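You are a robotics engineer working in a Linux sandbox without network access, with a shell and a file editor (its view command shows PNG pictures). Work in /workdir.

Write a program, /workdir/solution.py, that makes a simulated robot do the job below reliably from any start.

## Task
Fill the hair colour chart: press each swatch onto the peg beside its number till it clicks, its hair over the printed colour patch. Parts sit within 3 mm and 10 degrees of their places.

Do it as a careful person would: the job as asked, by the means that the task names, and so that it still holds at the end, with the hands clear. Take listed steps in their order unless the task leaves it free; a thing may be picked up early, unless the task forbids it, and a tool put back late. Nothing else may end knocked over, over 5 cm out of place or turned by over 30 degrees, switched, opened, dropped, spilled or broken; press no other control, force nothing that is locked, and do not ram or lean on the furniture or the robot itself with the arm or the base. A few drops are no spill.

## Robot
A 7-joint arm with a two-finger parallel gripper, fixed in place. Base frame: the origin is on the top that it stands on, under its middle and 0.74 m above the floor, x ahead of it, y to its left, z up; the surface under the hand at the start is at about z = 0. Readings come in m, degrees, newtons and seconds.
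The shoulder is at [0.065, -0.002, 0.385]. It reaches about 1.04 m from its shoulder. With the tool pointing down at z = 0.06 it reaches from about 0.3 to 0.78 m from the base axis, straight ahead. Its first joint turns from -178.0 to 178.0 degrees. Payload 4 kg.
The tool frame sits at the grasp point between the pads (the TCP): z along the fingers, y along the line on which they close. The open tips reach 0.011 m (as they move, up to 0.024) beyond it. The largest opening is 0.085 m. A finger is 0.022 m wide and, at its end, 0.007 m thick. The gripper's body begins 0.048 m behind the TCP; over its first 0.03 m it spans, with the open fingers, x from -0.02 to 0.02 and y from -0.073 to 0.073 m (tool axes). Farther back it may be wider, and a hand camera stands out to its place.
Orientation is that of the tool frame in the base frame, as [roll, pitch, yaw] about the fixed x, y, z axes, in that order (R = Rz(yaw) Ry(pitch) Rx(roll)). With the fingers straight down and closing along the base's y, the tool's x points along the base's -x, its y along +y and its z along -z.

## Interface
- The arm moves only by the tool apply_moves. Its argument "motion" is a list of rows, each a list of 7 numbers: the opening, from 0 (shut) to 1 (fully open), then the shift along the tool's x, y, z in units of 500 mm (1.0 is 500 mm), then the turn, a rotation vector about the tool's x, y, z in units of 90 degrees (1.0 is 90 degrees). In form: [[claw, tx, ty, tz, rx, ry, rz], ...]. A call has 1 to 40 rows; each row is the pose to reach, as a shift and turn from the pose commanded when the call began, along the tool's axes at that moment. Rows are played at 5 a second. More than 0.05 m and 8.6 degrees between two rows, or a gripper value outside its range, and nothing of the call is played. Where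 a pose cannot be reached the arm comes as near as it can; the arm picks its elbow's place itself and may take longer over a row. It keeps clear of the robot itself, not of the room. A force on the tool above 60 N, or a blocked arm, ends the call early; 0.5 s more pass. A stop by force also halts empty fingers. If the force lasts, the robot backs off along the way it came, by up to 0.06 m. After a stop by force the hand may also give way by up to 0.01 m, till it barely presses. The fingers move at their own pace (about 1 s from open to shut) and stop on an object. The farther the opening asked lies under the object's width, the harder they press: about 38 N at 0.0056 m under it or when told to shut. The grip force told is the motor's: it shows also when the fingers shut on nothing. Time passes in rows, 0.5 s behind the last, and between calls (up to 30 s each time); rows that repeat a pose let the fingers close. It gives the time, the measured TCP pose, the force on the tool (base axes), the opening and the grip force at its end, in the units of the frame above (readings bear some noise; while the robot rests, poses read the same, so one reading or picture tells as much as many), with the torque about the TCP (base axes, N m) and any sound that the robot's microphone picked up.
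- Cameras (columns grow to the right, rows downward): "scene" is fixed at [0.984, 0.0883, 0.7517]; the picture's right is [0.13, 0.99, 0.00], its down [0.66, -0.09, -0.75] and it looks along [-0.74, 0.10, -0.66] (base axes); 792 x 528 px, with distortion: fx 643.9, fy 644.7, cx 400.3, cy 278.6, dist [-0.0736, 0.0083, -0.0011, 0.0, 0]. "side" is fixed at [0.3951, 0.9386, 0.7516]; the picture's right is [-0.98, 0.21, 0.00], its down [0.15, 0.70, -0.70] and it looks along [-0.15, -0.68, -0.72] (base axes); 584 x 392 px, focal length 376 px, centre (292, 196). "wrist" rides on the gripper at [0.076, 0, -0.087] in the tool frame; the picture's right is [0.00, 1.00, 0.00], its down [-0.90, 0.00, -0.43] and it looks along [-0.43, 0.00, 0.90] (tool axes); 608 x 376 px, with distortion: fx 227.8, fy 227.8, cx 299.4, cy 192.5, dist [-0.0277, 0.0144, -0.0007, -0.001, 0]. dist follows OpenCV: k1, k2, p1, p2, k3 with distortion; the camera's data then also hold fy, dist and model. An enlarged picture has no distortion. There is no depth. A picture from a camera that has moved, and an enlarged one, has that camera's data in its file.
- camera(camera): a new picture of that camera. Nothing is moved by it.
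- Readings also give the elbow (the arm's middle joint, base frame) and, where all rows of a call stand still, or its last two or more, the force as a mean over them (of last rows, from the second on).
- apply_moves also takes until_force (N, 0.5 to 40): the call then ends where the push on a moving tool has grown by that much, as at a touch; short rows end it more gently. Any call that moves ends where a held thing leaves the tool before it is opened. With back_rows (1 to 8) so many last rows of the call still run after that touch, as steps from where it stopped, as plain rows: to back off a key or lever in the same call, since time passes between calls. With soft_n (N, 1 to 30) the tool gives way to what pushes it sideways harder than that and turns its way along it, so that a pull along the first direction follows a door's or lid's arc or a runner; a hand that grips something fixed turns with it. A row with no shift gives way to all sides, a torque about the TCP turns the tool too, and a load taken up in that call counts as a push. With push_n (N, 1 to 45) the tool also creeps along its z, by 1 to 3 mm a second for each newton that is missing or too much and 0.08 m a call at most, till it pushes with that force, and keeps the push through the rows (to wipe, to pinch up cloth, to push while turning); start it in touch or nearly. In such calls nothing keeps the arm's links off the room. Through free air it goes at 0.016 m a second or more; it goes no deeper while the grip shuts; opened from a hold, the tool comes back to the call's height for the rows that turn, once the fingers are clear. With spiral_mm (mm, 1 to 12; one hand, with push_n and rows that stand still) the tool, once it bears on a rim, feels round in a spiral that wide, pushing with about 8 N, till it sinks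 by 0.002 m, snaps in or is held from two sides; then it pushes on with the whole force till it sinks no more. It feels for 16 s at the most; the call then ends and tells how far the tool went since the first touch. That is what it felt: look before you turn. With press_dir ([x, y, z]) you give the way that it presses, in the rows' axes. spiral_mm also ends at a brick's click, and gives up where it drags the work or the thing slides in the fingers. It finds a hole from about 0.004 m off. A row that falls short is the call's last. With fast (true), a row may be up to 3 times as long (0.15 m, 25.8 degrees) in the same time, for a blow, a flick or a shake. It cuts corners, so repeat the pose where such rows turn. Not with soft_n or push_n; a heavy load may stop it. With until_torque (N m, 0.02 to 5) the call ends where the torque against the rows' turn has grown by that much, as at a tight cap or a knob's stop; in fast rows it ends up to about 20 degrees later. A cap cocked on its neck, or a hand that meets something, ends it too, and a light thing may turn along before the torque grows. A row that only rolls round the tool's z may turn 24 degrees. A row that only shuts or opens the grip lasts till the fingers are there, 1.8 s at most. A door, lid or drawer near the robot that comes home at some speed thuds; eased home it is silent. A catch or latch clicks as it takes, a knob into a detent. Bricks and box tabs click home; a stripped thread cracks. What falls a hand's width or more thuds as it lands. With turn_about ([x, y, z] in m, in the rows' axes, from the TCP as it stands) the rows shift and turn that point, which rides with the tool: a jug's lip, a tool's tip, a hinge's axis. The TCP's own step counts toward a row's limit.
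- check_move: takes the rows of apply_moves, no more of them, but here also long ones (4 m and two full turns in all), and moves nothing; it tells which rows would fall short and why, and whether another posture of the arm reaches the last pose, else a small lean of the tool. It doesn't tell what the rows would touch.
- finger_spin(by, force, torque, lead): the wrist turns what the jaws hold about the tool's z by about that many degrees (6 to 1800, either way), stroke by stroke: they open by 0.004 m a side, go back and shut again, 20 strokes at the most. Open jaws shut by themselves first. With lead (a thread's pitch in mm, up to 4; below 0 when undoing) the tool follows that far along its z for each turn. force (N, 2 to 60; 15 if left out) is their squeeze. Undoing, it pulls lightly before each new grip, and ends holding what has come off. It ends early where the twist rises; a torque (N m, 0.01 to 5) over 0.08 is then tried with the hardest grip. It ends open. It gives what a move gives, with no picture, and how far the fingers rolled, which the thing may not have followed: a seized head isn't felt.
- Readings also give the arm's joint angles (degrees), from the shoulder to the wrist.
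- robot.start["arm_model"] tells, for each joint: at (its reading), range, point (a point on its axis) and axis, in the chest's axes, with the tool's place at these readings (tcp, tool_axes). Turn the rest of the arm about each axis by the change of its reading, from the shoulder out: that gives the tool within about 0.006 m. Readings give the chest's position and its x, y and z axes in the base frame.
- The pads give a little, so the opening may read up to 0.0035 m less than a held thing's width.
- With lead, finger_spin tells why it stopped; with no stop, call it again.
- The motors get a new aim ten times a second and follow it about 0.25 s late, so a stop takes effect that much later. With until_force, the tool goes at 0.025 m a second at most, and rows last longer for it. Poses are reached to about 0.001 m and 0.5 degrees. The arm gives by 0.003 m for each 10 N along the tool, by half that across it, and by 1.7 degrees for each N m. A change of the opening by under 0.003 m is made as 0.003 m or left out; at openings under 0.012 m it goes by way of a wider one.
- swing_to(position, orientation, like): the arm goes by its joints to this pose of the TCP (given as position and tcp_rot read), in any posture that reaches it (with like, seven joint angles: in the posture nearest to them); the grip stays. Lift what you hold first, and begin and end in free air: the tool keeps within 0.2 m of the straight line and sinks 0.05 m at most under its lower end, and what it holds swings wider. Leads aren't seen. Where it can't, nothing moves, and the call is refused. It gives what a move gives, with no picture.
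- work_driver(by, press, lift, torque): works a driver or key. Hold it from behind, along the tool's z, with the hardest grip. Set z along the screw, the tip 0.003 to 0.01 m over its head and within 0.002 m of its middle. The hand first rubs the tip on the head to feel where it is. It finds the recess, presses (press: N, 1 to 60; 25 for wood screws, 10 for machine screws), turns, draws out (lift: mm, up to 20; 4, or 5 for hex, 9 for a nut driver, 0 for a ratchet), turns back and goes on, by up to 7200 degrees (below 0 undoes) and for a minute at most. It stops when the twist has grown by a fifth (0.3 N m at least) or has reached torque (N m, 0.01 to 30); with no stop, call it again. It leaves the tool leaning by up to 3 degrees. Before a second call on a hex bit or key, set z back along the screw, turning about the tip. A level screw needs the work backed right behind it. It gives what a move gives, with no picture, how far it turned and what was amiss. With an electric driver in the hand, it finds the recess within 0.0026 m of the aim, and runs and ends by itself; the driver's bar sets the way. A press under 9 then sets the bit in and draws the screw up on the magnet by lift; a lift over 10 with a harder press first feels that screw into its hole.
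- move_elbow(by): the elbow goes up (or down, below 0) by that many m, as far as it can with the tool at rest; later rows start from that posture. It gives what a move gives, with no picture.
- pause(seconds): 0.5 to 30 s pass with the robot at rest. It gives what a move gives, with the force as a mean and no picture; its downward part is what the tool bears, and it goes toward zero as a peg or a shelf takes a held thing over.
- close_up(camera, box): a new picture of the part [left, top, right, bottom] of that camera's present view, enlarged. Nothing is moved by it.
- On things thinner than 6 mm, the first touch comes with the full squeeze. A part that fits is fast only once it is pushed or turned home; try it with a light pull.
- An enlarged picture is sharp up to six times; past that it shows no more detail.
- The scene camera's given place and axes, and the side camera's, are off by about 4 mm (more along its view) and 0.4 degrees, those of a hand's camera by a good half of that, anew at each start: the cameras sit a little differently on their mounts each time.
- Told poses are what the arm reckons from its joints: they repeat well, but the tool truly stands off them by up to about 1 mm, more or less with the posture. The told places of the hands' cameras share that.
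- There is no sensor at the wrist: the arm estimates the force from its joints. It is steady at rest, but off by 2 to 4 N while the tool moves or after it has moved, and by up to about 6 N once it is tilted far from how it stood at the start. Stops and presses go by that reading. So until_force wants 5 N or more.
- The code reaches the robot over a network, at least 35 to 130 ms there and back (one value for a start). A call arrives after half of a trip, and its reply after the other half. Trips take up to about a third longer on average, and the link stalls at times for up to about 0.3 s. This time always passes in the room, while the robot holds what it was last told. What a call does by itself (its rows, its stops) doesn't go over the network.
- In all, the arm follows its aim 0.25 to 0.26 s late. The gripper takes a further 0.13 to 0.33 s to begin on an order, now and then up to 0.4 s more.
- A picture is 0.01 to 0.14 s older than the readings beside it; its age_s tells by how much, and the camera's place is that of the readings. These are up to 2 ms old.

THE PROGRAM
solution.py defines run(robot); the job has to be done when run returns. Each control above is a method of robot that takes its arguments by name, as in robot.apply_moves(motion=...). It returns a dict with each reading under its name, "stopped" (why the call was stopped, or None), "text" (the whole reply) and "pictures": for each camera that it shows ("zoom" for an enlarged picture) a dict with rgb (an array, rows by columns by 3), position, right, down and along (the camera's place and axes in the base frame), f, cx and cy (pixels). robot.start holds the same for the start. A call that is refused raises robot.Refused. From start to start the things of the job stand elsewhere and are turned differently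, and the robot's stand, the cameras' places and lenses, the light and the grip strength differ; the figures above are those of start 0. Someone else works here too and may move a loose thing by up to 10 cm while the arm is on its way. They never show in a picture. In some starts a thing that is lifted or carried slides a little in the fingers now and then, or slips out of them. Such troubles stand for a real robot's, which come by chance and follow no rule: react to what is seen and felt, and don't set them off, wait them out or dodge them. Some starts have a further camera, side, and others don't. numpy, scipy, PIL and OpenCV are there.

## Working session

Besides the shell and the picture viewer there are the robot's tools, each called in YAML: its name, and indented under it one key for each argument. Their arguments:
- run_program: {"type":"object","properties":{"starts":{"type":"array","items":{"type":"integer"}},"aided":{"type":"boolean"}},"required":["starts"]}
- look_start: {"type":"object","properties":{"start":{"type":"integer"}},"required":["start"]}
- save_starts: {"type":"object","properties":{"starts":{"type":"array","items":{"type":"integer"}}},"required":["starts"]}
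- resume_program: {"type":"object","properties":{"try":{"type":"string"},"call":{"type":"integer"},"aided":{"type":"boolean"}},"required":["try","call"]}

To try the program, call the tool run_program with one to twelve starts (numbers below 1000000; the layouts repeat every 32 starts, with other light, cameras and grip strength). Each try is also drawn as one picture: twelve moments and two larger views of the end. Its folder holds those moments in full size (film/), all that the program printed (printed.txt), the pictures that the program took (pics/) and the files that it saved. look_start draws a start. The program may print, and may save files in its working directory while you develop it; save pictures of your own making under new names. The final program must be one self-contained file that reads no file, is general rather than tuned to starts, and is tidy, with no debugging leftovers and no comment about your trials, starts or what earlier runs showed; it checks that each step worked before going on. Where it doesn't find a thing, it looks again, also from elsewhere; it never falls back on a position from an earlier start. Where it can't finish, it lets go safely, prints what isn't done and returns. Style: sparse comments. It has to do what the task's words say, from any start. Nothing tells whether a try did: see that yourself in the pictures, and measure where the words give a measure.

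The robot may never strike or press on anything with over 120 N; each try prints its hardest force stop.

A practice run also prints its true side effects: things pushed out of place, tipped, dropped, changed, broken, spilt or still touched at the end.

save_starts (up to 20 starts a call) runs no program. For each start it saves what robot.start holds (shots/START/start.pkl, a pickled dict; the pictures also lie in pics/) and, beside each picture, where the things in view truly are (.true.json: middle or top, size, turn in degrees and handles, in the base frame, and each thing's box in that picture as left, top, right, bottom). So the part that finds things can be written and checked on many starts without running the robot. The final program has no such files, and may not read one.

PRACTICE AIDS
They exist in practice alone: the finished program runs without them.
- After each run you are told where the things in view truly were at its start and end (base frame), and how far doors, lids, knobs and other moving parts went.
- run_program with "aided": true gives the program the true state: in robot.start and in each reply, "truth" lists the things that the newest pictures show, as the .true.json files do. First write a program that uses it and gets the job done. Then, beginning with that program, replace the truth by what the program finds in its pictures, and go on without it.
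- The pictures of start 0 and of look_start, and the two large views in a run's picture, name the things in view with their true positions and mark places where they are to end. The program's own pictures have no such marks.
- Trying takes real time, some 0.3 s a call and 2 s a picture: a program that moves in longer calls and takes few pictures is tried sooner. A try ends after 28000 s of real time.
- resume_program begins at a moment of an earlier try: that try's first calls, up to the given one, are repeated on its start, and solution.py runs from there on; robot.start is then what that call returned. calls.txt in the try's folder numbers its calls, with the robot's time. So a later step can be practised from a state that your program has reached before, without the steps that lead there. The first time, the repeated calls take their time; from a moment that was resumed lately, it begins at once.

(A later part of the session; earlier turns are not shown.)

```bash
cd /workdir && python3 -c "
import pickle,json,cv2,numpy as np
ims=[]
for s in range(32):
    d=pickle.load(open(f'shots/{s}/start.pkl','rb'))
    th={}
    for c in d['pictures']:
        for t in json.load(open(f'shots/{s}/pics/000_{c}.true.json'))['things']: th[t['name']]=t
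    sw=[t for n,t in th.items() if 'swatch' in n]
    P=np.array([t['centre'] for t in sw])
    D=np.linalg.norm(P[:,None]-P[None],axis=2)+np.eye(len(P))
    ch=th.get('hair colour chart')
    print(s,list(d['pictures']),d['position'],d['joint angles'][-1],ch and (ch['centre'],ch['yaw']),len(sw),P.min(0),P.max(0),'mind',D.min().round(3),sorted(t['tilt'] for t in sw)[-4:],[n for n in th if 'hair' not in n])
    ims.append(cv2.resize(d['pictures']['scene']['rgb'],(792,528))[:,:,::-1])
for k in range(8):
    cv2.imwrite(f'v/sc{k}.png',np.vstack([np.hstack(ims[4*k:4*k+2]),np.hstack(ims[4*k+2:4*k+4])]))
sm=[cv2.resize(i,(528,352),interpolation=cv2.INTER_AREA) for i in ims[8:]]
for k in range(2):
    cv2.imwrite(f'v/sm{k}.png',np.vstack([np.hstack(sm[12*k+3*r:12*k+3*r+3]) for r in range(4)]))
"
```

```text
0 ['scene', 'wrist', 'side'] [0.2069, 0.4106, 0.312] 106.8 ([0.345, 0.26, 0.019], 90.0) 15 [ 0.229 -0.123  0.011] [0.456 0.637 0.016] mind 0.057 [4, 5, 14, 26] []
1 ['scene', 'wrist', 'side'] [0.2282, 0.357, 0.2753] 111.5 ([0.345, 0.31, 0.019], 90.0) 15 [ 0.246 -0.058  0.015] [0.431 0.702 0.016] mind 0.054 [4, 5, 5, 15] []
2 ['scene', 'wrist', 'side'] [0.1616, 0.4791, 0.2882] 99.0 ([0.345, 0.21, 0.019], 90.0) 15 [ 0.231 -0.187  0.011] [0.461 0.579 0.016] mind 0.053 [4, 15, 19, 23] []
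3 ['scene', 'wrist', 'side'] [0.371, 0.3089, 0.3384] 133.5 ([0.345, 0.31, 0.019], 90.0) 15 [ 0.238 -0.073  0.012] [0.46  0.681 0.016] mind 0.052 [4, 5, 9, 18] []
4 ['scene', 'wrist', 'side'] [0.1476, 0.4352, 0.3068] 98.3 ([0.245, 0.21, 0.019], 90.0) 15 [ 0.14  -0.182  0.012] [0.358 0.589 0.016] mind 0.05 [4, 5, 18, 22] []
5 ['scene', 'wrist', 'side'] [0.4516, 0.0881, 0.3569] 151.4 ([0.345, 0.31, 0.019], 90.0) 15 [ 0.26  -0.103  0.011] [0.458 0.664 0.016] mind 0.044 [10, 11, 24, 30] []
6 ['scene', 'wrist', 'side'] [0.012, 0.4601, 0.3437] 81.6 None 15 [ 0.227 -0.056  0.012] [0.458 0.695 0.016] mind 0.054 [10, 19, 23, 27] []
7 ['scene', 'wrist', 'side'] [0.2889, 0.3625, 0.2573] 117.4 ([0.345, 0.36, 0.019], 90.0) 15 [ 0.286 -0.017  0.008] [0.491 0.738 0.016] mind 0.053 [4, 4, 4, 14] []
8 ['scene', 'wrist', 'side'] [0.4802, 0.2432, 0.3442] 138.1 ([0.295, 0.26, 0.019], 90.0) 15 [ 0.232 -0.131  0.016] [0.373 0.628 0.016] mind 0.049 [4, 4, 4, 4] []
9 ['scene', 'wrist', 'side'] [0.0791, 0.4531, 0.3565] 90.4 None 15 [ 0.231 -0.116  0.011] [0.386 0.643 0.016] mind 0.044 [4, 4, 9, 23] []
10 ['scene', 'wrist', 'side'] [0.0475, 0.4172, 0.2934] 83.9 ([0.345, 0.31, 0.019], 90.0) 15 [ 0.25  -0.056  0.013] [0.453 0.69  0.016] mind 0.041 [4, 4, 5, 25] []
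11 ['scene', 'wrist', 'side'] [0.4375, 0.323, 0.2859] 134.5 ([0.345, 0.31, 0.019], 90.0) 15 [ 0.234 -0.075  0.012] [0.46  0.679 0.017] mind 0.054 [9, 25, 29, 29] []
12 ['scene', 'wrist', 'side'] [0.0412, 0.4578, 0.3047] 84.1 ([0.345, 0.31, 0.019], 90.0) 15 [ 0.233 -0.08   0.012] [0.453 0.684 0.016] mind 0.049 [4, 13, 16, 19] []
13 ['scene', 'wrist', 'side'] [0.4495, 0.096, 0.3575] 150.5 ([0.345, 0.31, 0.019], 90.0) 15 [ 0.245 -0.078  0.012] [0.463 0.687 0.016] mind 0.053 [4, 5, 8, 9] []
14 ['scene', 'wrist', 'side'] [0.5403, 0.0556, 0.263] 139.5 None 15 [ 0.232 -0.085  0.011] [0.459 0.698 0.016] mind 0.053 [4, 4, 15, 23] ['staff t-shirt']
15 ['scene', 'wrist', 'side'] [0.1665, 0.4366, 0.2877] 98.7 ([0.345, 0.26, 0.019], 90.0) 15 [ 0.235 -0.116  0.013] [0.453 0.634 0.016] mind 0.051 [16, 17, 18, 20] []
16 ['scene', 'wrist', 'side'] [0.5823, 0.0714, 0.254] 143.3 ([0.295, 0.21, 0.019], 90.0) 15 [ 0.18  -0.168  0.008] [0.41  0.579 0.016] mind 0.053 [4, 4, 15, 18] []
17 ['scene', 'wrist', 'side'] [0.5434, 0.0071, 0.3336] -139.6 None 15 [ 0.189 -0.185  0.008] [0.487 0.579 0.016] mind 0.054 [4, 4, 4, 11] []
18 ['scene', 'wrist', 'side'] [0.4761, 0.1637, 0.3122] 138.6 ([0.345, 0.21, 0.019], 90.0) 15 [ 0.236 -0.18   0.012] [0.452 0.585 0.016] mind 0.054 [4, 20, 30, 32] []
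19 ['scene', 'wrist', 'side'] [0.3462, 0.4189, 0.3183] 120.4 ([0.345, 0.26, 0.019], 90.0) 15 [ 0.224 -0.138  0.011] [0.456 0.63  0.016] mind 0.054 [16, 21, 22, 89] []
20 ['scene', 'wrist', 'side'] [0.27, 0.3488, 0.2971] 118.6 ([0.428, 0.081, 0.019], 45.0) 15 [ 0.142 -0.207  0.012] [0.718 0.377 0.016] mind 0.05 [4, 5, 11, 13] []
21 ['scene', 'wrist', 'side'] [0.3152, 0.4427, 0.2625] 115.7 ([0.345, 0.31, 0.019], 90.0) 15 [ 0.231 -0.103  0.011] [0.42  0.691 0.016] mind 0.051 [4, 4, 19, 24] []
22 ['scene', 'wrist', 'side'] [0.1886, 0.4163, 0.2737] 101.7 ([0.345, 0.31, 0.019], 90.0) 15 [ 0.241 -0.083  0.008] [0.511 0.689 0.016] mind 0.053 [4, 4, 12, 19] []
23 ['scene', 'wrist', 'side'] [0.4025, 0.2439, 0.2534] 133.9 ([0.295, 0.21, 0.019], 90.0) 15 [ 0.225 -0.194  0.013] [0.402 0.579 0.016] mind 0.059 [12, 22, 28, 36] []
24 ['scene', 'wrist', 'side'] [0.2465, 0.469, 0.2533] 108.8 ([0.345, 0.31, 0.019], 90.0) 15 [ 0.235 -0.074  0.012] [0.457 0.689 0.016] mind 0.05 [4, 11, 11, 16] []
25 ['scene', 'wrist', 'side'] [0.3469, 0.419, 0.2818] 119.6 ([0.345, 0.31, 0.019], 90.0) 15 [ 0.197 -0.074  0.008] [0.459 0.684 0.016] mind 0.061 [8, 13, 19, 28] []
26 ['scene', 'wrist', 'side'] [0.3657, 0.3507, 0.3105] 127.7 ([0.345, 0.31, 0.019], 90.0) 15 [ 0.237 -0.069  0.008] [0.499 0.692 0.016] mind 0.059 [4, 12, 21, 30] []
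27 ['scene', 'wrist', 'side'] [0.0046, 0.4603, 0.2738] 78.3 None 15 [ 0.264 -0.099  0.008] [0.543 0.699 0.016] mind 0.053 [4, 4, 24, 25] []
28 ['scene', 'wrist', 'side'] [0.1107, 0.4708, 0.2765] 90.5 ([0.345, 0.31, 0.019], 90.0) 15 [ 0.229 -0.076  0.011] [0.464 0.684 0.016] mind 0.055 [8, 8, 17, 22] []
29 ['scene', 'wrist', 'side'] [-0.0132, 0.46, 0.3551] 78.9 None 15 [ 0.235 -0.068  0.012] [0.442 0.693 0.016] mind 0.054 [4, 10, 26, 32] []
30 ['scene', 'wrist', 'side'] [0.5254, 0.1675, 0.3095] 140.9 ([0.345, 0.26, 0.019], 90.0) 15 [ 0.236 -0.11   0.012] [0.453 0.641 0.016] mind 0.052 [4, 5, 25, 30] []
31 ['scene', 'wrist', 'side'] [0.1978, 0.5064, 0.2858] 99.7 ([0.345, 0.26, 0.019], 90.0) 15 [ 0.223 -0.16   0.008] [0.463 0.654 0.016] mind 0.046 [4, 8, 9, 17] []
```

View /workdir/v/sm0.png

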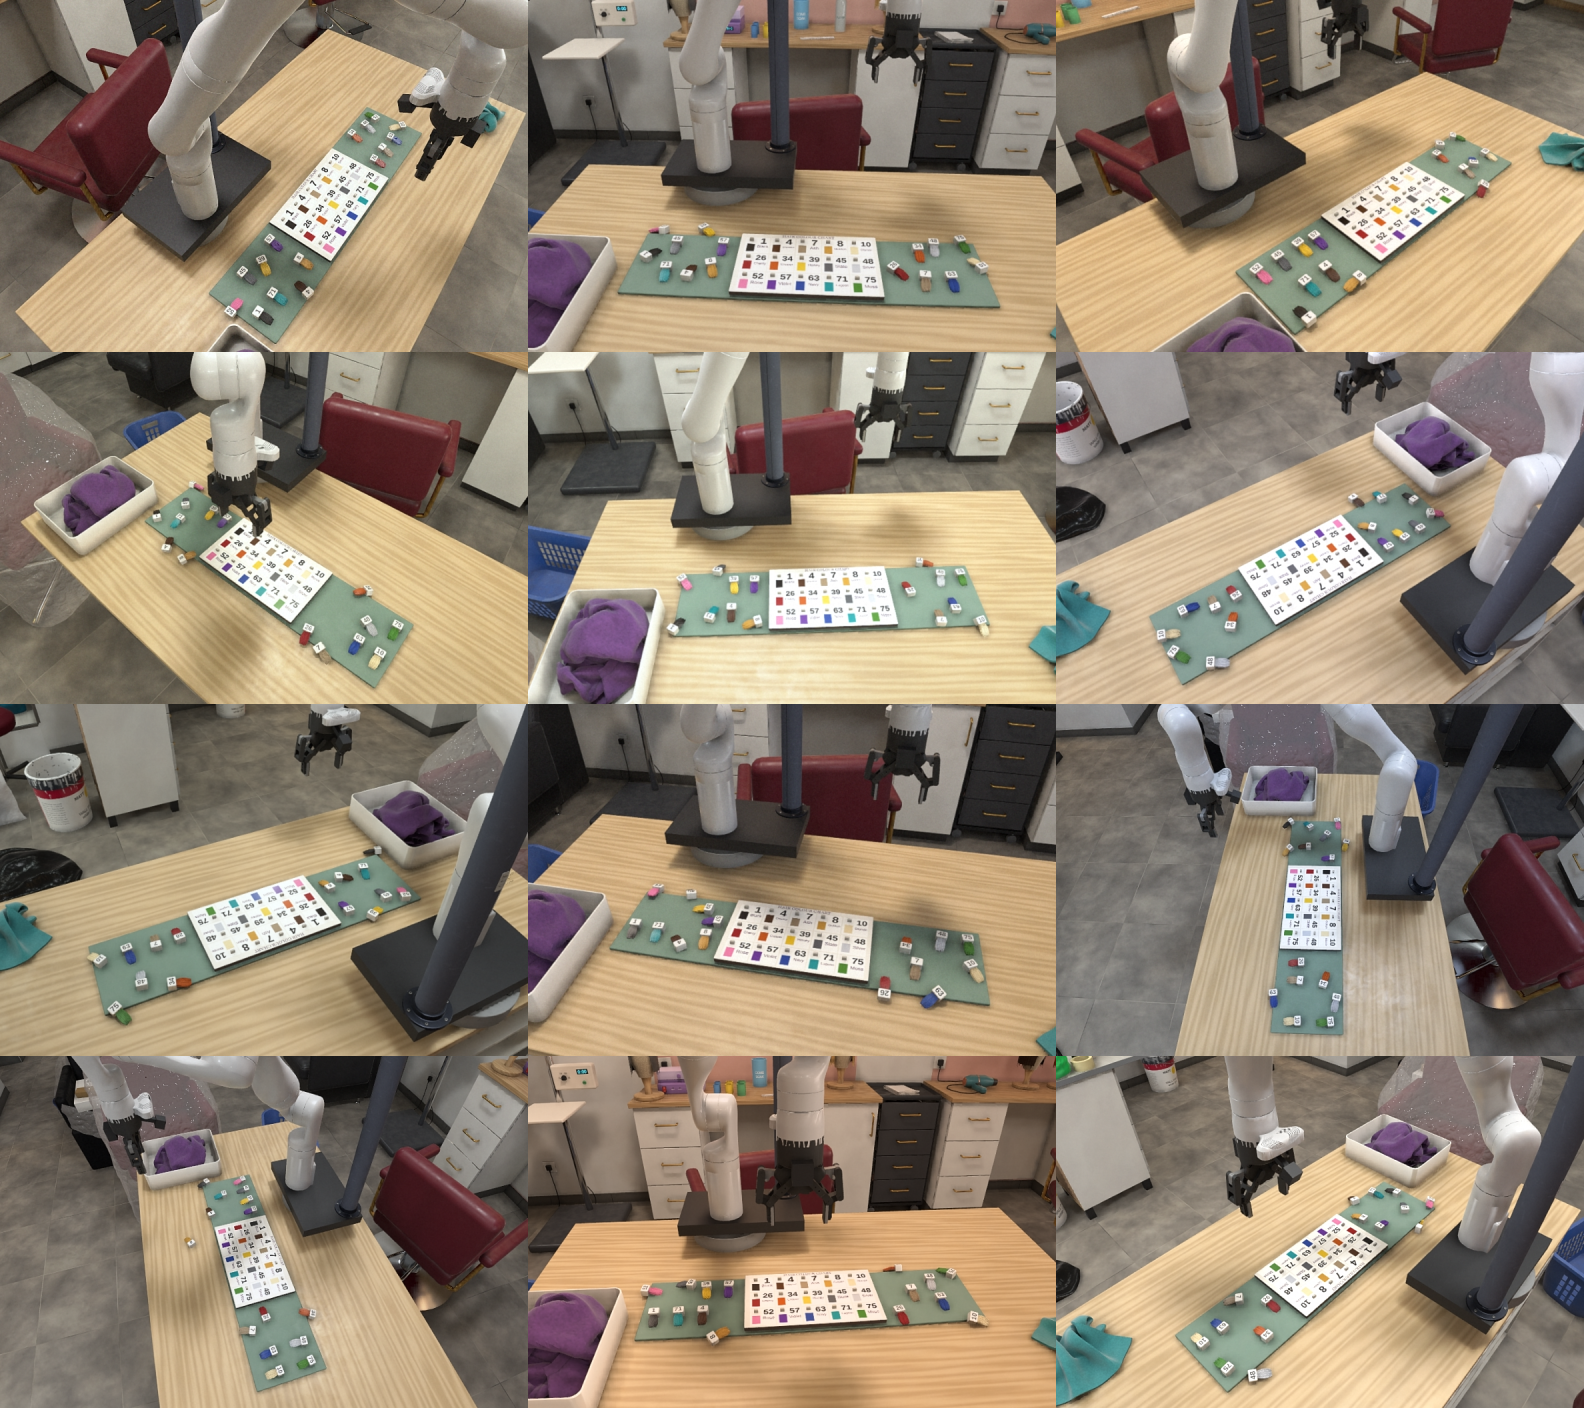

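View /workdir/v/sm1.png

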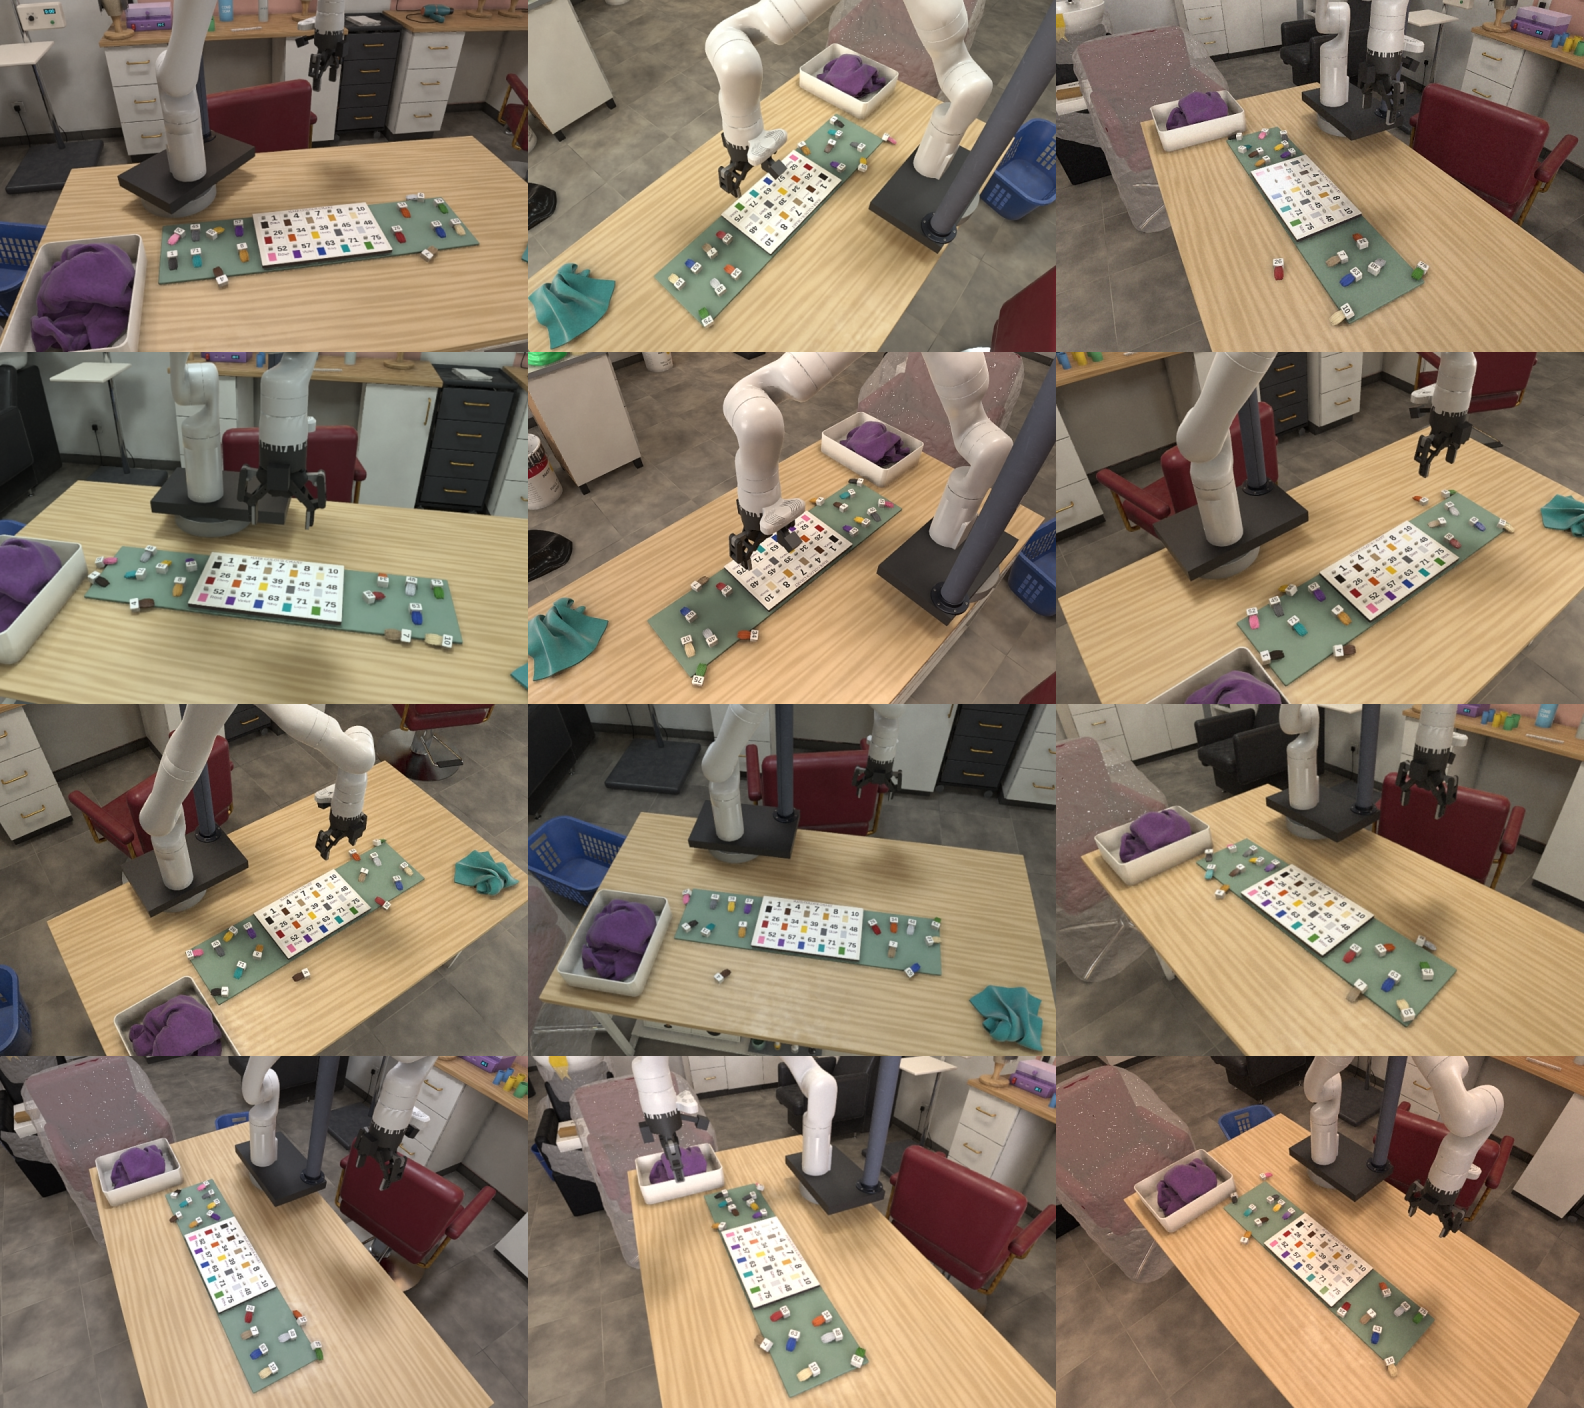

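```bash
cd /workdir && mkdir -p dev && cat > dev/base0.py <<'EOF'
import numpy as np, cv2, pickle
from scipy.spatial.transform import Rotation as Rot

def down(yaw):
    """Tool pointing down, the camera looking toward the heading yaw (deg)."""
    return Rot.from_euler('xyz', [180, 0, 180 + yaw], degrees=True).as_matrix()

class Arm:
    def __init__(s, robot):
        s.r = robot; s.last = robot.start; s.sync(); s.claw = min(1, s.last['width'] / 0.085); s.n = 0
    def meas(s):
        return np.array(s.last['position']), Rot.from_euler('xyz', s.last['tcp_rot'], degrees=True).as_matrix()
    def sync(s):
        s.p, s.R = s.meas()
    def go(s, p=None, R=None, w=None, step=0.045, turn=8.0, hold=0, **kw):
        p = s.p if p is None else np.array(p, float); R = s.R if R is None else R
        if w is not None: s.claw = min(1, w / 0.085)
        d = s.R.T @ (p - s.p); rv = Rot.from_matrix(s.R.T @ R).as_rotvec(degrees=True)
        n = int(max(1, np.ceil(np.linalg.norm(d) / step), np.ceil(np.linalg.norm(rv) / turn)))
        rows = [[s.claw, *(d * k / n / 0.5), *(rv * k / n / 90)] for k in range(1, n + 1)]
        rows += [rows[-1]] * hold
        s.last = s.r.apply_moves(motion=[[float(x) for x in r] for r in rows], **kw)
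        s.p, s.R = p, R
        if s.last['stopped'] or kw: s.sync()
        l = s.last
        print('go', np.round(p, 4), '->', l['position'], l['tcp_rot'], 'F', l['ft_force'], 'w', l['width'], l['gripper_force'], l['stopped'], 't', l['time'], list(l.get('pictures', {})))
        return s.last
    def keep(s, name, rep):
        pickle.dump(rep, open(f'{name}.pkl', 'wb'))
        return rep
EOF
cat dev/base0.py > solution.py; cat >> solution.py <<'EOF'
def run(robot):
    a = Arm(robot)
    print(robot.start['truth'])
    print([m for m in dir(robot) if not m.startswith('_')])
    r = a.go([0.40, 0.26, 0.16], down(0)); print(r['text']); print(r.keys())
    r = a.keep('w0', robot.camera(camera='wrist')); print(r['text'])
    r = a.keep('z0', robot.close_up(camera='wrist', box=[150, 20, 450, 220])); print(r['text'])
    print({k: (v.shape if k == 'rgb' else v) for k, v in r['pictures']['zoom'].items()})
    r = a.keep('z1', robot.close_up(camera='wrist', box=[250, 60, 350, 160]))
    print({k: (v.shape if k == 'rgb' else v) for k, v in r['pictures']['zoom'].items()})
    r = a.keep('z1b', robot.close_up(camera='wrist', box=[0, 0, 608, 376]))
    print({k: (v.shape if k == 'rgb' else v) for k, v in r['pictures']['zoom'].items()})
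    a.go([0.345, 0.245, 0.065])
    a.keep('w1', robot.camera(camera='wrist'))
    a.keep('z2', robot.close_up(camera='wrist', box=[250, 140, 350, 240]))
    a.keep('z3', robot.close_up(camera='wrist', box=[250, 40, 350, 140]))
    a.go([0.345, 0.245, 0.09])
    a.go([0.374, 0.004, 0.07])
    a.keep('w2', robot.camera(camera='wrist'))
    a.keep('z4', robot.close_up(camera='wrist', box=[240, 160, 360, 280]))
    a.go([0.43, 0.004, 0.07])
    a.keep('z5', robot.close_up(camera='wrist', box=[240, 70, 360, 190]))
    a.go([0.386, 0.004, 0.06], down(90))
    a.keep('z6', robot.close_up(camera='wrist', box=[240, 160, 360, 280]))
    print(a.last['text'])
    print(robot.check_move(motion=[[1,0,0,0,0,0,-1],[1,0,0,0,0,0,-2],[1,0,0,0,0,0,-3],[1,0,0,0,0,0,-4]]))
    print(robot.check_move(motion=[[1,0,0,0,0,0,1],[1,0,0,0,0,0,2],[1,0,0,0,0,0,3],[1,0,0,0,0,0,4]]))
EOF
```

```text
(no output)
```

run_program:
  starts: [0]
  aided: true

```text
start 0: the program ran to its end; ended at 11 s after 19 calls; force stops 0; side effects: none; picture: runs/003_start0/film.png
truly, at the start (base frame, m): black hair swatch middle [0.415, -0.071, 0.016], turned -99.0 degrees; chestnut hair swatch middle [0.386, 0.004, 0.016], turned 90.0 degrees; ash hair swatch middle [0.386, 0.514, 0.016], turned 85.0 degrees; golden hair swatch middle [0.456, 0.041, 0.011], turned 168.0 degrees; blonde hair swatch middle [0.321, 0.629, 0.016], turned -139.0 degrees; cherry hair swatch middle [0.363, 0.462, 0.016], turned 45.0 degrees; copper hair swatch middle [0.247, 0.506, 0.015], turned -38.0 degrees; honey hair swatch middle [0.301, -0.01, 0.016], turned -79.0 degrees; slate hair swatch middle [0.229, -0.056, 0.012], turned -96.0 degrees; silver hair swatch middle [0.296, 0.57, 0.016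], turned 82.0 degrees; rose hair swatch middle [0.283, -0.123, 0.016], turned -147.0 degrees; violet hair swatch middle [0.296, 0.059, 0.016], turned 88.0 degrees; navy hair swatch middle [0.386, 0.573, 0.016], turned 95.0 degrees; lagoon hair swatch middle [0.358, -0.054, 0.016], turned 5.0 degrees; moss hair swatch middle [0.253, 0.637, 0.016], turned -169.0 degrees; hair colour chart middle [0.345, 0.26, 0.019], turned 90.0 degrees
truly, at the end (base frame, m): black hair swatch middle [0.415, -0.071, 0.016], turned -99.0 degrees; chestnut hair swatch middle [0.386, 0.004, 0.016], turned 90.0 degrees; ash hair swatch middle [0.386, 0.514, 0.016], turned 85.0 degrees; golden hair swatch middle [0.456, 0.041, 0.011], turned 168.0 degrees; blonde hair swatch middle [0.321, 0.629, 0.016], turned -139.0 degrees; cherry hair swatch middle [0.363, 0.462, 0.016], turned 45.0 degrees; copper hair swatch middle [0.247, 0.506, 0.015], turned -38.0 degrees; honey hair swatch middle [0.301, -0.01, 0.016], turned -79.0 degrees; slate hair swatch middle [0.229, -0.056, 0.012], turned -96.0 degrees; silver hair swatch middle [0.296, 0.57, 0.016], turned 82.0 degrees; rose hair swatch middle [0.283, -0.123, 0.016], turned -147.0 degrees; violet hair swatch middle [0.296, 0.059, 0.016], turned 88.0 degrees; navy hair swatch middle [0.386, 0.573, 0.016], turned 95.0 degrees; lagoon hair swatch middle [0.358, -0.054, 0.016], turned 5.0 degrees; moss hair swatch middle [0.253, 0.637, 0.016], turned -169.0 degrees; hair colour chart middle [0.345, 0.26, 0.019], turned 90.0 degrees
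': None, 'text': 'every row is in reach', 'every row is in reach': '', 'truth': [{'name': 'black hair swatch', 'centre': [0.415, -0.071, 0.016], 'size': [0.024, 0.049, 0.016], 'yaw': -99.0, 'tilt': 4, 'foot_top_z': [0.006, 0.025]}, {'name': 'chestnut hair swatch', 'centre': [0.386, 0.004, 0.016], 'size': [0.024, 0.049, 0.016], 'yaw': 90.0, 'tilt': 4, 'foot_top_z': [0.006, 0.025]}, {'name': 'ash hair swatch', 'centre': [0.386, 0.514, 0.016], 'size': [0.024, 0.049, 0.016], 'yaw': 85.0, 'tilt': 4, 'foot_top_z': [0.006, 0.025]}, {'name': 'golden hair swatch', 'centre': [0.456, 0.041, 0.011], 'size': [0.024, 0.049, 0.016], 'yaw': 168.0, 'tilt': 26, 'foot_top_z': [-0.003, 0.026]}, {'name': 'blonde hair swatch', 'centre': [0.321, 0.629, 0.016], 'size': [0.024, 0.049, 0.016], 'yaw': -139.0, 'tilt': 4, 'foot_top_z': [0.006, 0.025]}, {'name': 'cherry hair swatch', 'centre': [0.363, 0.462, 0.016], 'size': [0.024, 0.049, 0.016], 'yaw': 45.0, 'tilt': 4, 'foot_top_z': [0.006, 0.025]}, {'name': 'copper hair swatch', 'centre': [0.247, 0.506, 0.015], 'size': [0.024, 0.049, 0.016], 'yaw': -38.0, 'tilt': 5, 'foot_top_z': [0.005, 0.026]}, {'name': 'honey hair swatch', 'centre': [0.301, -0.01, 0.016], 'size': [0.024, 0.049, 0.016], 'yaw': -79.0, 'tilt': 4, 'foot_top_z': [0.006, 0.025]}, {'name': 'slate hair swatch', 'centre': [0.229, -0.056, 0.012], 'size': [0.024, 0.049, 0.016], 'yaw': -96.0, 'tilt': 14, 'foot_top_z': [-0.002, 0.026]}, {'name': 'silver hair swatch', 'centre': [0.296, 0.57, 0.016], 'size': [0.024, 0.049, 0.016], 'yaw': 82.0, 'tilt': 4, 'foot_top_z': [0.006, 0.025]}, {'name': 'rose hair swatch', 'centre': [0.283, -0.123, 0.016], 'size': [0.024, 0.049, 0.016], 'yaw': -147.0, 'tilt': 4, 'foot_top_z': [0.006, 0.025]}, {'name': 'violet hair swatch', 'centre': [0.296, 0.059, 0.016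], 'size': [0.024, 0.049, 0.016], 'yaw': 88.0, 'tilt': 4, 'foot_top_z': [0.006, 0.025]}, {'name': 'navy hair swatch', 'centre': [0.386, 0.573, 0.016], 'size': [0.024, 0.049, 0.016], 'yaw': 95.0, 'tilt': 4, 'foot_top_z': [0.006, 0.025]}, {'name': 'lagoon hair swatch', 'centre': [0.358, -0.054, 0.016], 'size': [0.024, 0.049, 0.016], 'yaw': 5.0, 'tilt': 4, 'foot_top_z': [0.006, 0.025]}, {'name': 'moss hair swatch', 'centre': [0.253, 0.637, 0.016], 'size': [0.024, 0.049, 0.016], 'yaw': -169.0, 'tilt': 4, 'foot_top_z': [0.006, 0.025]}, {'name': 'hair colour chart', 'centre': [0.345, 0.26, 0.019], 'size': [0.32, 0.19, 0.022], 'yaw': 90.0, 'tilt': 0, 'foot_top_z': [0.008, 0.03]}], 'pictures': {}}
```

```bash
cd /workdir; ls -R runs/003_start0; cut -c1-700 runs/003_start0/printed.txt; cat runs/003_start0/calls.txt | cut -c1-200
```

```text
runs/003_start0:
calls.txt
film
film.png
pics
printed.txt
solution.py
w0.pkl
w1.pkl
w2.pkl
z0.pkl
z1.pkl
z1b.pkl
z2.pkl
z3.pkl
z4.pkl
z5.pkl
z6.pkl

runs/003_start0/film:
00_0s.png
01_0s.png
02_0s.png
03_6s.png
04_6s.png
05_6s.png
06_6s.png
07_6s.png
08_6s.png
09_11s.png
10_11s.png
11_11s.png

runs/003_start0/pics:
000_scene.json
000_scene.png
000_side.json
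000_side.png
000_wrist.json
000_wrist.png
002_wrist.json
002_wrist.png
003_zoom.json
003_zoom.png
004_zoom.json
004_zoom.png
005_zoom.json
005_zoom.png
007_wrist.json
007_wrist.png
008_zoom.json
008_zoom.png
009_zoom.json
009_zoom.png
013_wrist.json
013_wrist.png
014_zoom.json
014_zoom.png
016_zoom.json
016_zoom.png
018_zoom.json
018_zoom.png
[{'name': 'black hair swatch', 'centre': [0.415, -0.071, 0.016], 'size': [0.024, 0.049, 0.016], 'yaw': -99.0, 'tilt': 4, 'foot_top_z': [0.006, 0.025]}, {'name': 'chestnut hair swatch', 'centre': [0.386, 0.004, 0.016], 'size': [0.024, 0.049, 0.016], 'yaw': 90.0, 'tilt': 4, 'foot_top_z': [0.006, 0.025]}, {'name': 'ash hair swatch', 'centre': [0.386, 0.514, 0.016], 'size': [0.024, 0.049, 0.016], 'yaw': 85.0, 'tilt': 4, 'foot_top_z': [0.006, 0.025]}, {'name': 'golden hair swatch', 'centre': [0.456, 0.041, 0.011], 'size': [0.024, 0.049, 0.016], 'yaw': 168.0, 'tilt': 26, 'foot_top_z': [-0.003, 0.026]}, {'name': 'blonde hair swatch', 'centre': [0.321, 0.629, 0.016], 'size': [0.024, 0.049, 0.016], '
['Refused', 'start']
go [0.4  0.26 0.16] -> [0.3999, 0.26, 0.1596] [180.0, -0.1, 179.8] F [-0.1, 0.0, -1.8] w 0.0852 0.0 None t 2.1 []
time: 2.1
position: [0.3999, 0.26, 0.1596]
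tcp_rot: [180.0, -0.1, 179.8]
ft_force: [-0.1, 0.0, -1.8]
ft_torque: [-0.07, -0.13, 0.06]
width: 0.0852
gripper_force: 0.0
joint angles: [33.7, 36.1, -4.9, 108.7, 4.8, 35.5, 138.2]
elbow: [0.2691, 0.133, 0.7249]
joints allow a turn about the tool's z of: [360.0, -90.0]
chest position: [0.0001, -0.0, 0.3849]
chest axes: [[1.0, -0.0001, 0.0], [0.0001, 1.0, 0.0], [0.0, 0.0, 1.0]]
dict_keys(['stopped', 'text', 'time', 'position', 'tcp_rot', 'ft_force', 'ft_torque', 'width', 'gripper_force', 'joint angles', 'elbow', "joints allow a turn about the tool's z of", 'chest position', 'chest axes', 'truth', 'pictures'])
taken
1.86 times; it has an f, cx and cy of its own
{'position': array([0.324 , 0.2594, 0.2453]), 'right': array([2.4e-03, 1.0e+00, 4.0e-04]), 'down': array([ 0.903 , -0.0023,  0.4296]), 'along': array([ 4.296e-01, -7.000e-04, -9.030e-01]), 'f': 424.6, 'cx': 301.9, 'cy': 325.5, 'age_s': 0.039, 'rgb': (378, 608, 3)}
{'position': array([0.3241, 0.2593, 0.2452]), 'right': array([2.2e-03, 1.0e+00, 3.0e-04]), 'down': array([ 0.9027, -0.0021,  0.4302]), 'along': array([ 4.302e-01, -6.000e-04, -9.027e-01]), 'f': 851.8, 'cx': 301.3, 'cy': 499.2, 'age_s': 0.033, 'rgb': (378, 608, 3)}
{'position': array([0.3241, 0.2592, 0.2451]), 'right': array([2.2e-03, 1.0e+00, 2.0e-04]), 'down': array([ 0.9026, -0.002 ,  0.4303]), 'along': array([ 4.303e-01, -7.000e-04, -9.026e-01]), 'f': 225.9, 'cx': 298.5, 'cy': 192.9, 'age_s': 0.026, 'rgb': (378, 608, 3)}
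go [0.345 0.245 0.065] -> [0.3445, 0.2443, 0.0644] [180.0, 0.1, 179.9] F [0.4, -0.3, -1.5] w 0.0852 0.0 None t 3.5 []
go [0.345 0.245 0.09 ] -> [0.3448, 0.2452, 0.09] [179.9, 0.1, 179.8] F [1.0, -0.5, -3.3] w 0.0852 0.1 None t 4.4 []
go [0.374 0.004 0.07 ] -> [0.3729, 0.0034, 0.0694] [179.9, 0.0, 179.9] F [0.7, -0.3, -0.8] w 0.0852 0.1 None t 6.3 []
go [0.43  0.004 0.07 ] -> [0.4297, 0.0039, 0.0696] [180.0, -0.1, 179.9] F [-0.8, 0.2, -2.1] w 0.0852 0.0 None t 7.4 []
go [0.386 0.004 0.06 ] -> [0.3919, 0.0048, 0.0609] [179.8, -0.1, -103.1] F [0.1, -0.2, -2.3] w 0.0852 0.1 None t 10.7 []
time: 10.7
position: [0.3919, 0.0048, 0.0609]
tcp_rot: [179.8, -0.1, -103.1]
ft_force: [0.1, -0.2, -2.3]
ft_torque: [0.01, -0.07, -0.05]
width: 0.0852
gripper_force: 0.1
joint angles: [-39.5, 68.6, -62.1, 127.1, 87.8, 55.4, 175.5]
elbow: [0.355, -0.2552, 0.544]
out of reach, approached as far as the arm can: row 11 (row 11: joint 7 at its end (1 is at the shoulder); short by 0.003 m and 6.0 degrees)
joints allow a turn about the tool's z of: [350.0, 0.0]
chest position: [0.0001, -0.0, 0.3849]
chest axes: [[1.0, 0.0, 0.0], [0.0, 1.0, 0.0], [0.0, 0.0, 1.0]]
{'stopped': None, 'text': 'would fall short: row 1, 2, 3, 4 (row 1: joint 7 at its end (1 is at the shoulder); short by 0.001 m and 89.0 degrees; another posture of the arm reaches the last pose)', 'would fall short': 'row 1, 2, 3, 4 (row 1: joint 7 at its end (1 is at the shoulder); short by 0.001 m and 89.0 degrees; another posture of the arm reaches the last pose)', 'truth': [{'name': 'black hair swatch', 'centre': [0.415, -0.071, 0.016], 'size': [0.024, 0.049, 0.016], 'yaw': -99.0, 'tilt': 4, 'foot_top_z': [0.006, 0.025]}, {'name': 'chestnut hair swatch', 'centre': [0.386, 0.004, 0.016], 'size': [0.024, 0.049, 0.016], 'yaw': 90.0, 'tilt':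 4, 'foot_top_z': [0.006, 0.025]}, {'name': 'ash h
{'stopped': None, 'text': 'every row is in reach', 'every row is in reach': '', 'truth': [{'name': 'black hair swatch', 'centre': [0.415, -0.071, 0.016], 'size': [0.024, 0.049, 0.016], 'yaw': -99.0, 'tilt': 4, 'foot_top_z': [0.006, 0.025]}, {'name': 'chestnut hair swatch', 'centre': [0.386, 0.004, 0.016], 'size': [0.024, 0.049, 0.016], 'yaw': 90.0, 'tilt': 4, 'foot_top_z': [0.006, 0.025]}, {'name': 'ash hair swatch', 'centre': [0.386, 0.514, 0.016], 'size': [0.024, 0.049, 0.016], 'yaw': 85.0, 'tilt': 4, 'foot_top_z': [0.006, 0.025]}, {'name': 'golden hair swatch', 'centre': [0.456, 0.041, 0.011], 'size': [0.024, 0.049, 0.016], 'yaw': 168.0, 'tilt': 26, 'foot_top_z': [-0.003, 0.026]}, {'name'
1 2.1 s apply_moves
2 2.2 s camera
3 2.2 s close_up
4 2.3 s close_up
5 2.4 s close_up
6 3.5 s apply_moves
7 3.6 s camera
8 3.6 s close_up
9 3.7 s close_up
10 4.4 s apply_moves
11 6.3 s apply_moves
12 6.4 s camera
13 6.4 s close_up
14 7.4 s apply_moves
15 7.4 s close_up
16 10.7 s apply_moves
17 10.7 s close_up
18 10.7 s check_move
19 10.8 s check_move
```

```bash
cd /workdir && cat > dev/mont.py <<'EOF'
import sys, cv2, numpy as np, os
def mont(files, out, cols=3, size=None, label=True):
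    ims=[cv2.imread(f) if isinstance(f,str) else f for f in files]
    h,w=(ims[0].shape[:2] if size is None else size[::-1])
    ims=[cv2.resize(i,(w,h),interpolation=cv2.INTER_AREA) for i in ims]
    for i,f in zip(ims,files):
        if label and isinstance(f,str): cv2.putText(i,os.path.basename(f)[:-4],(3,14),0,0.5,(255,0,255),1)
    while len(ims)%cols: ims.append(np.zeros_like(ims[0]))
    cv2.imwrite(out,np.vstack([np.hstack(ims[r:r+cols]) for r in range(0,len(ims),cols)]))
if __name__=='__main__':
    sz=os.environ.get('SZ'); sz=tuple(map(int,sz.split('x'))) if sz else None
    mont(sys.argv[3:],sys.argv[1],int(sys.argv[2]),sz)
EOF
python3 dev/mont.py v/m.png 3 $(ls runs/003_start0/pics/*.png | tail -n +4)
```

```text
(no output)
```

View /workdir/v/m.png

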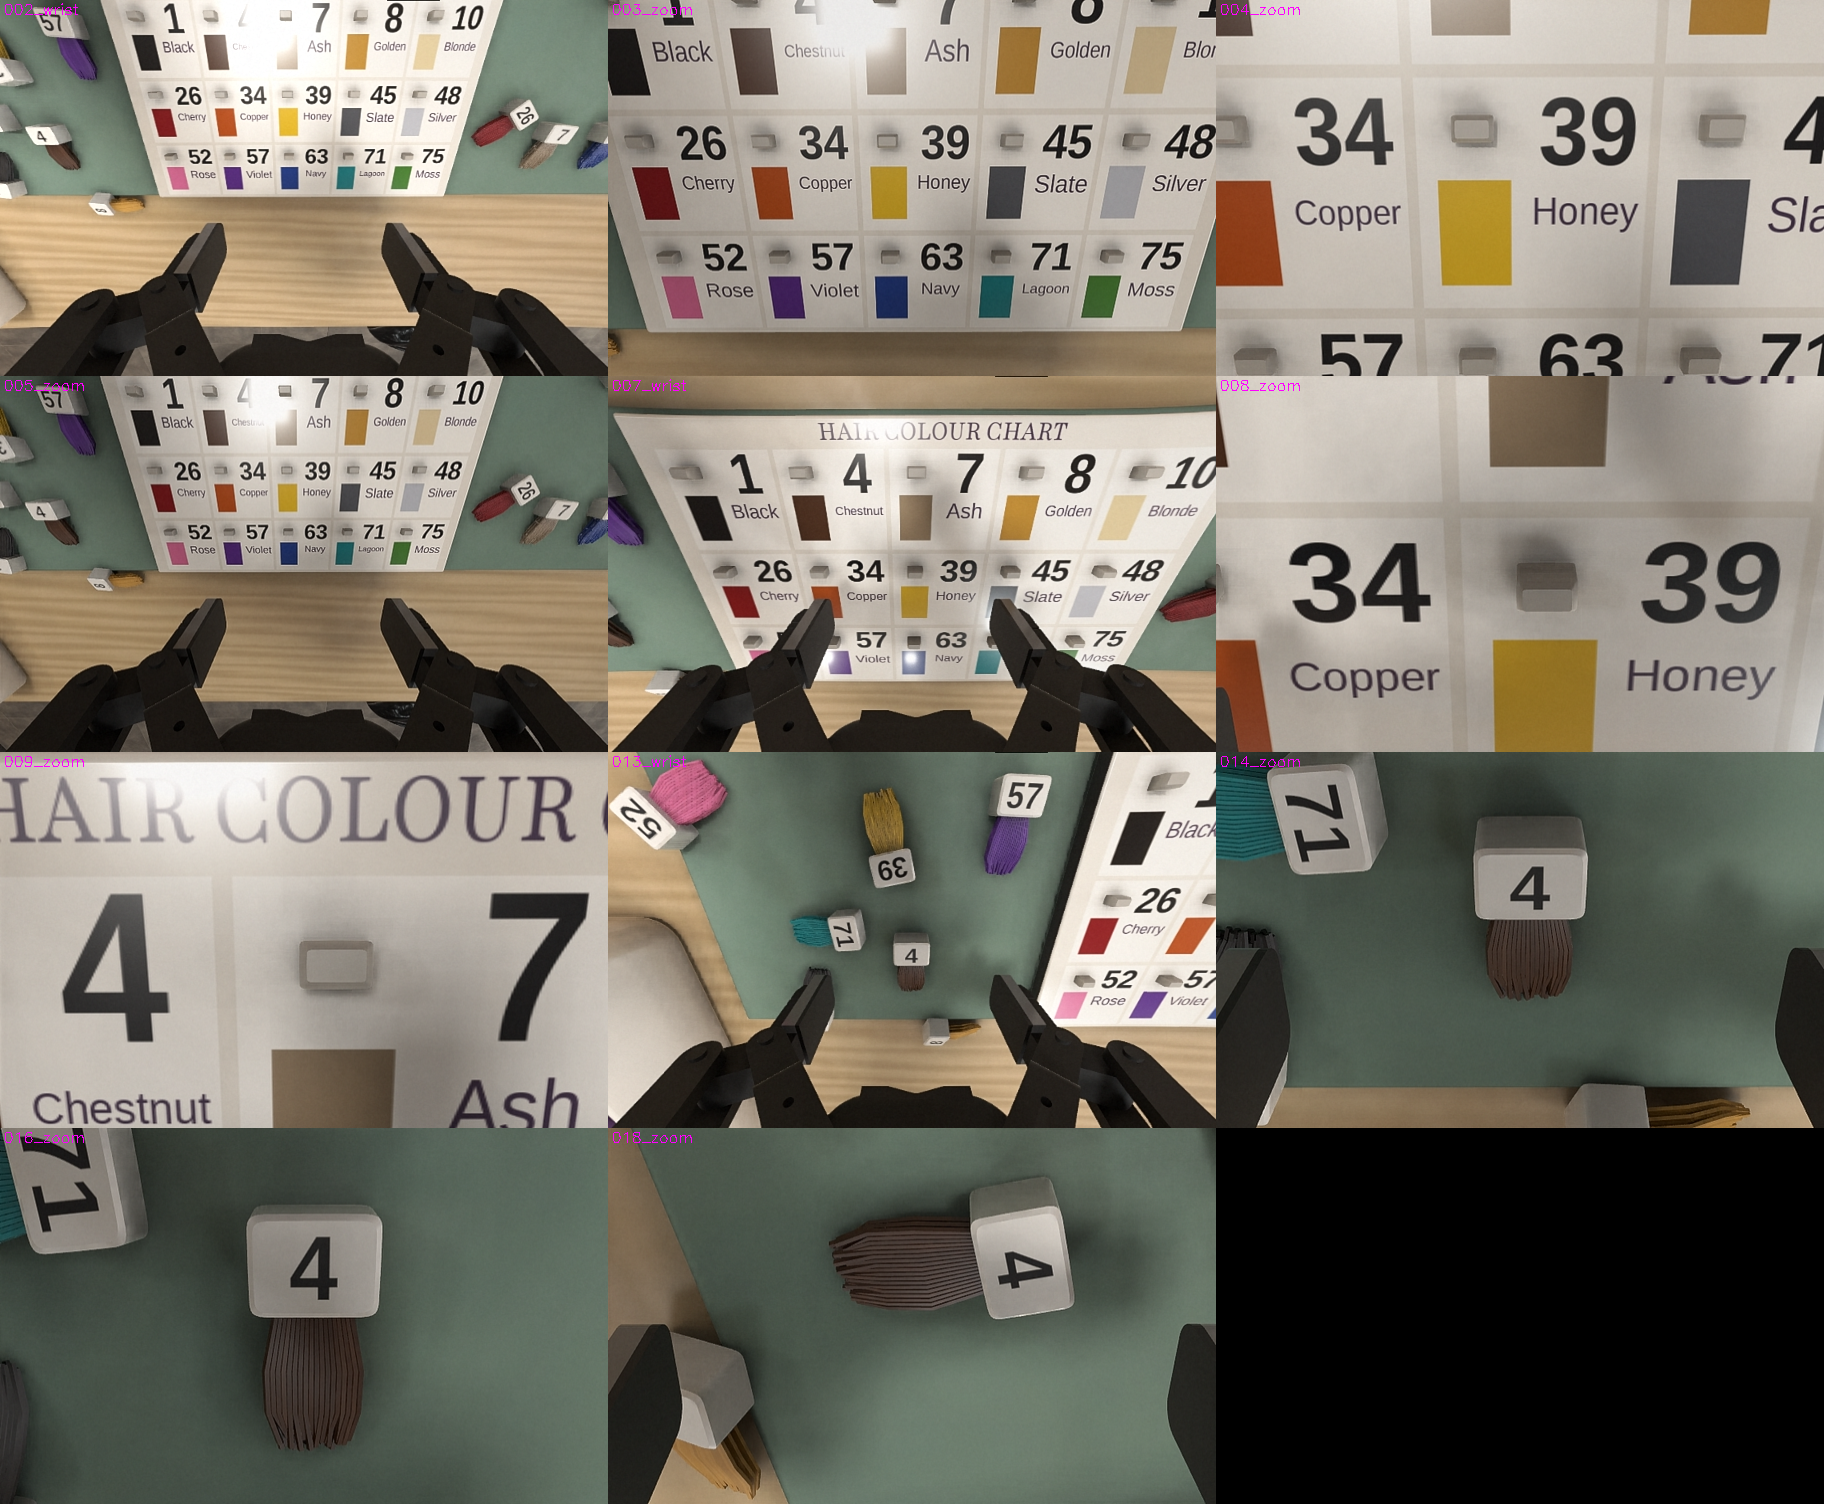

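```bash
cd /workdir && cat >> dev/base0.py <<'EOF'
    def cam(s):
        p, R = s.meas()
        C = np.array([[0, 1, 0], [-0.9028, 0, -0.43], [-0.43, 0, 0.9028]]).T
        return p + R @ [0.076, 0, -0.0855], R @ C
    def zoom(s, name, X, half):
        c, R = s.cam(); q = R.T @ (np.array(X) - c)
        u, v = 299.4 + 227.8 * q[0] / q[2], 192.5 + 227.8 * q[1] / q[2]; h = max(31, 227.8 * half / q[2])
        box = [int(max(0, u - h * 1.6)), int(max(0, v - h)), int(min(608, u + h * 1.6)), int(min(376, v + h))]
        r = s.r.close_up(camera='wrist', box=box); r['arm'] = {k: v for k, v in s.last.items() if k != 'pictures'}
        return s.keep(name, r)
    def fixed(s, name, cam, X, half):
        P = s.r.start['pictures'][cam]; q = np.array([P['right'], P['down'], P['along']]) @ (np.array(X) - P['position'])
        u, v = P['cx'] + P['f'] * q[0] / q[2], P['cy'] + P['f'] * q[1] / q[2]; h = P['f'] * half / q[2]
        H, W = P['rgb'].shape[:2]
        box = [int(max(0, u - h)), int(max(0, v - h)), int(min(W, u + h)), int(min(H, v + h))]
        r = s.r.close_up(camera=cam, box=box); r['arm'] = {k: v for k, v in s.last.items() if k != 'pictures'}
        return s.keep(name, r)
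EOF
cat dev/base0.py > solution.py; cat >> solution.py <<'EOF'
def run(robot):
    a = Arm(robot)
    T = {t['name'].split()[0]: t for t in robot.start['truth']}
    c = np.array([0.345, 0.26, 0.022])
    k = 0
    for yaw, z, lean in [(0, .16, 0), (-45, .12, 0), (-90, .2, 15), (-135, .12, -15), (-180, .16, 0), (-180, .2, 20), (-225, .14, 0), (-270, .1, 0), (-180, .07, 0), (-90, .07, 0), (0, .07, 0)]:
        R = down(yaw) @ Rot.from_euler('y', lean, degrees=True).as_matrix()
        a.go([0.38, 0.28, z], R, hold=2)
        a.zoom(f'c{k}', c, 0.11); k += 1
    for y in (0.18, 0.26, 0.34):
        for x in (0.30, 0.39):
            a.go([x + 0.05, y, 0.10], down(0), hold=2)
            a.zoom(f'c{k}', [x, y, 0.022], 0.05); k += 1
    for j, (x, yaw) in enumerate([(0.33, 0), (0.40, 0), (0.335, -90), (0.34, -180)]):
        a.go([x, 0.246, 0.06], down(yaw), hold=2)
        a.zoom(f'p{j}', [0.335, 0.246, 0.025], 0.025)
    a.go([0.35, 0.2, 0.1], down(0))
    a.go([0.374, 0.004, 0.08], down(0), w=0.04, hold=2)
    a.go([0.3715, 0.004, 0.034], hold=2)
    a.zoom('g0', [0.3715, 0.004, 0.02], 0.025)
    a.go(w=0.0, hold=1); print(a.last['text'])
    a.zoom('g1', [0.3715, 0.004, 0.02], 0.025)
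    a.fixed('g2', 'scene', [0.3715, 0.004, 0.04], 0.06)
    a.fixed('g3', 'scene', [0.3715, 0.004, 0.12], 0.15)
    a.go([0.3715, 0.004, 0.1], hold=2)
    a.zoom('g4', a.p + [0, 0, -0.014], 0.025)
    a.go([0.45, 0.2, 0.15], down(-100), hold=2)
    a.fixed('g5', 'scene', a.p + [0, 0, 0.1], 0.15)
    a.fixed('g6', 'scene', a.p + [0, 0, 0.0], 0.04)
    R = Rot.from_euler('y', -110, degrees=True).as_matrix() @ down(-100)
    a.go([0.62, 0.16, 0.3], R, hold=2)
    a.fixed('g7', 'scene', a.p + R[:, 2] * 0.02, 0.03)
    a.fixed('g8', 'scene', a.p - R[:, 2] * 0.02, 0.12)
    a.fixed('g9', 'side', a.p - R[:, 2] * 0.08, 0.16)
    a.go([0.335, 0.246, 0.10], down(0), hold=2)
    a.go([0.335, 0.246, 0.07], down(0), hold=2)
    a.zoom('g10', a.p + [0, 0, -0.03], 0.04)
    a.keep('g11', robot.camera(camera='wrist'))
EOF
```

```text
(no output)
```

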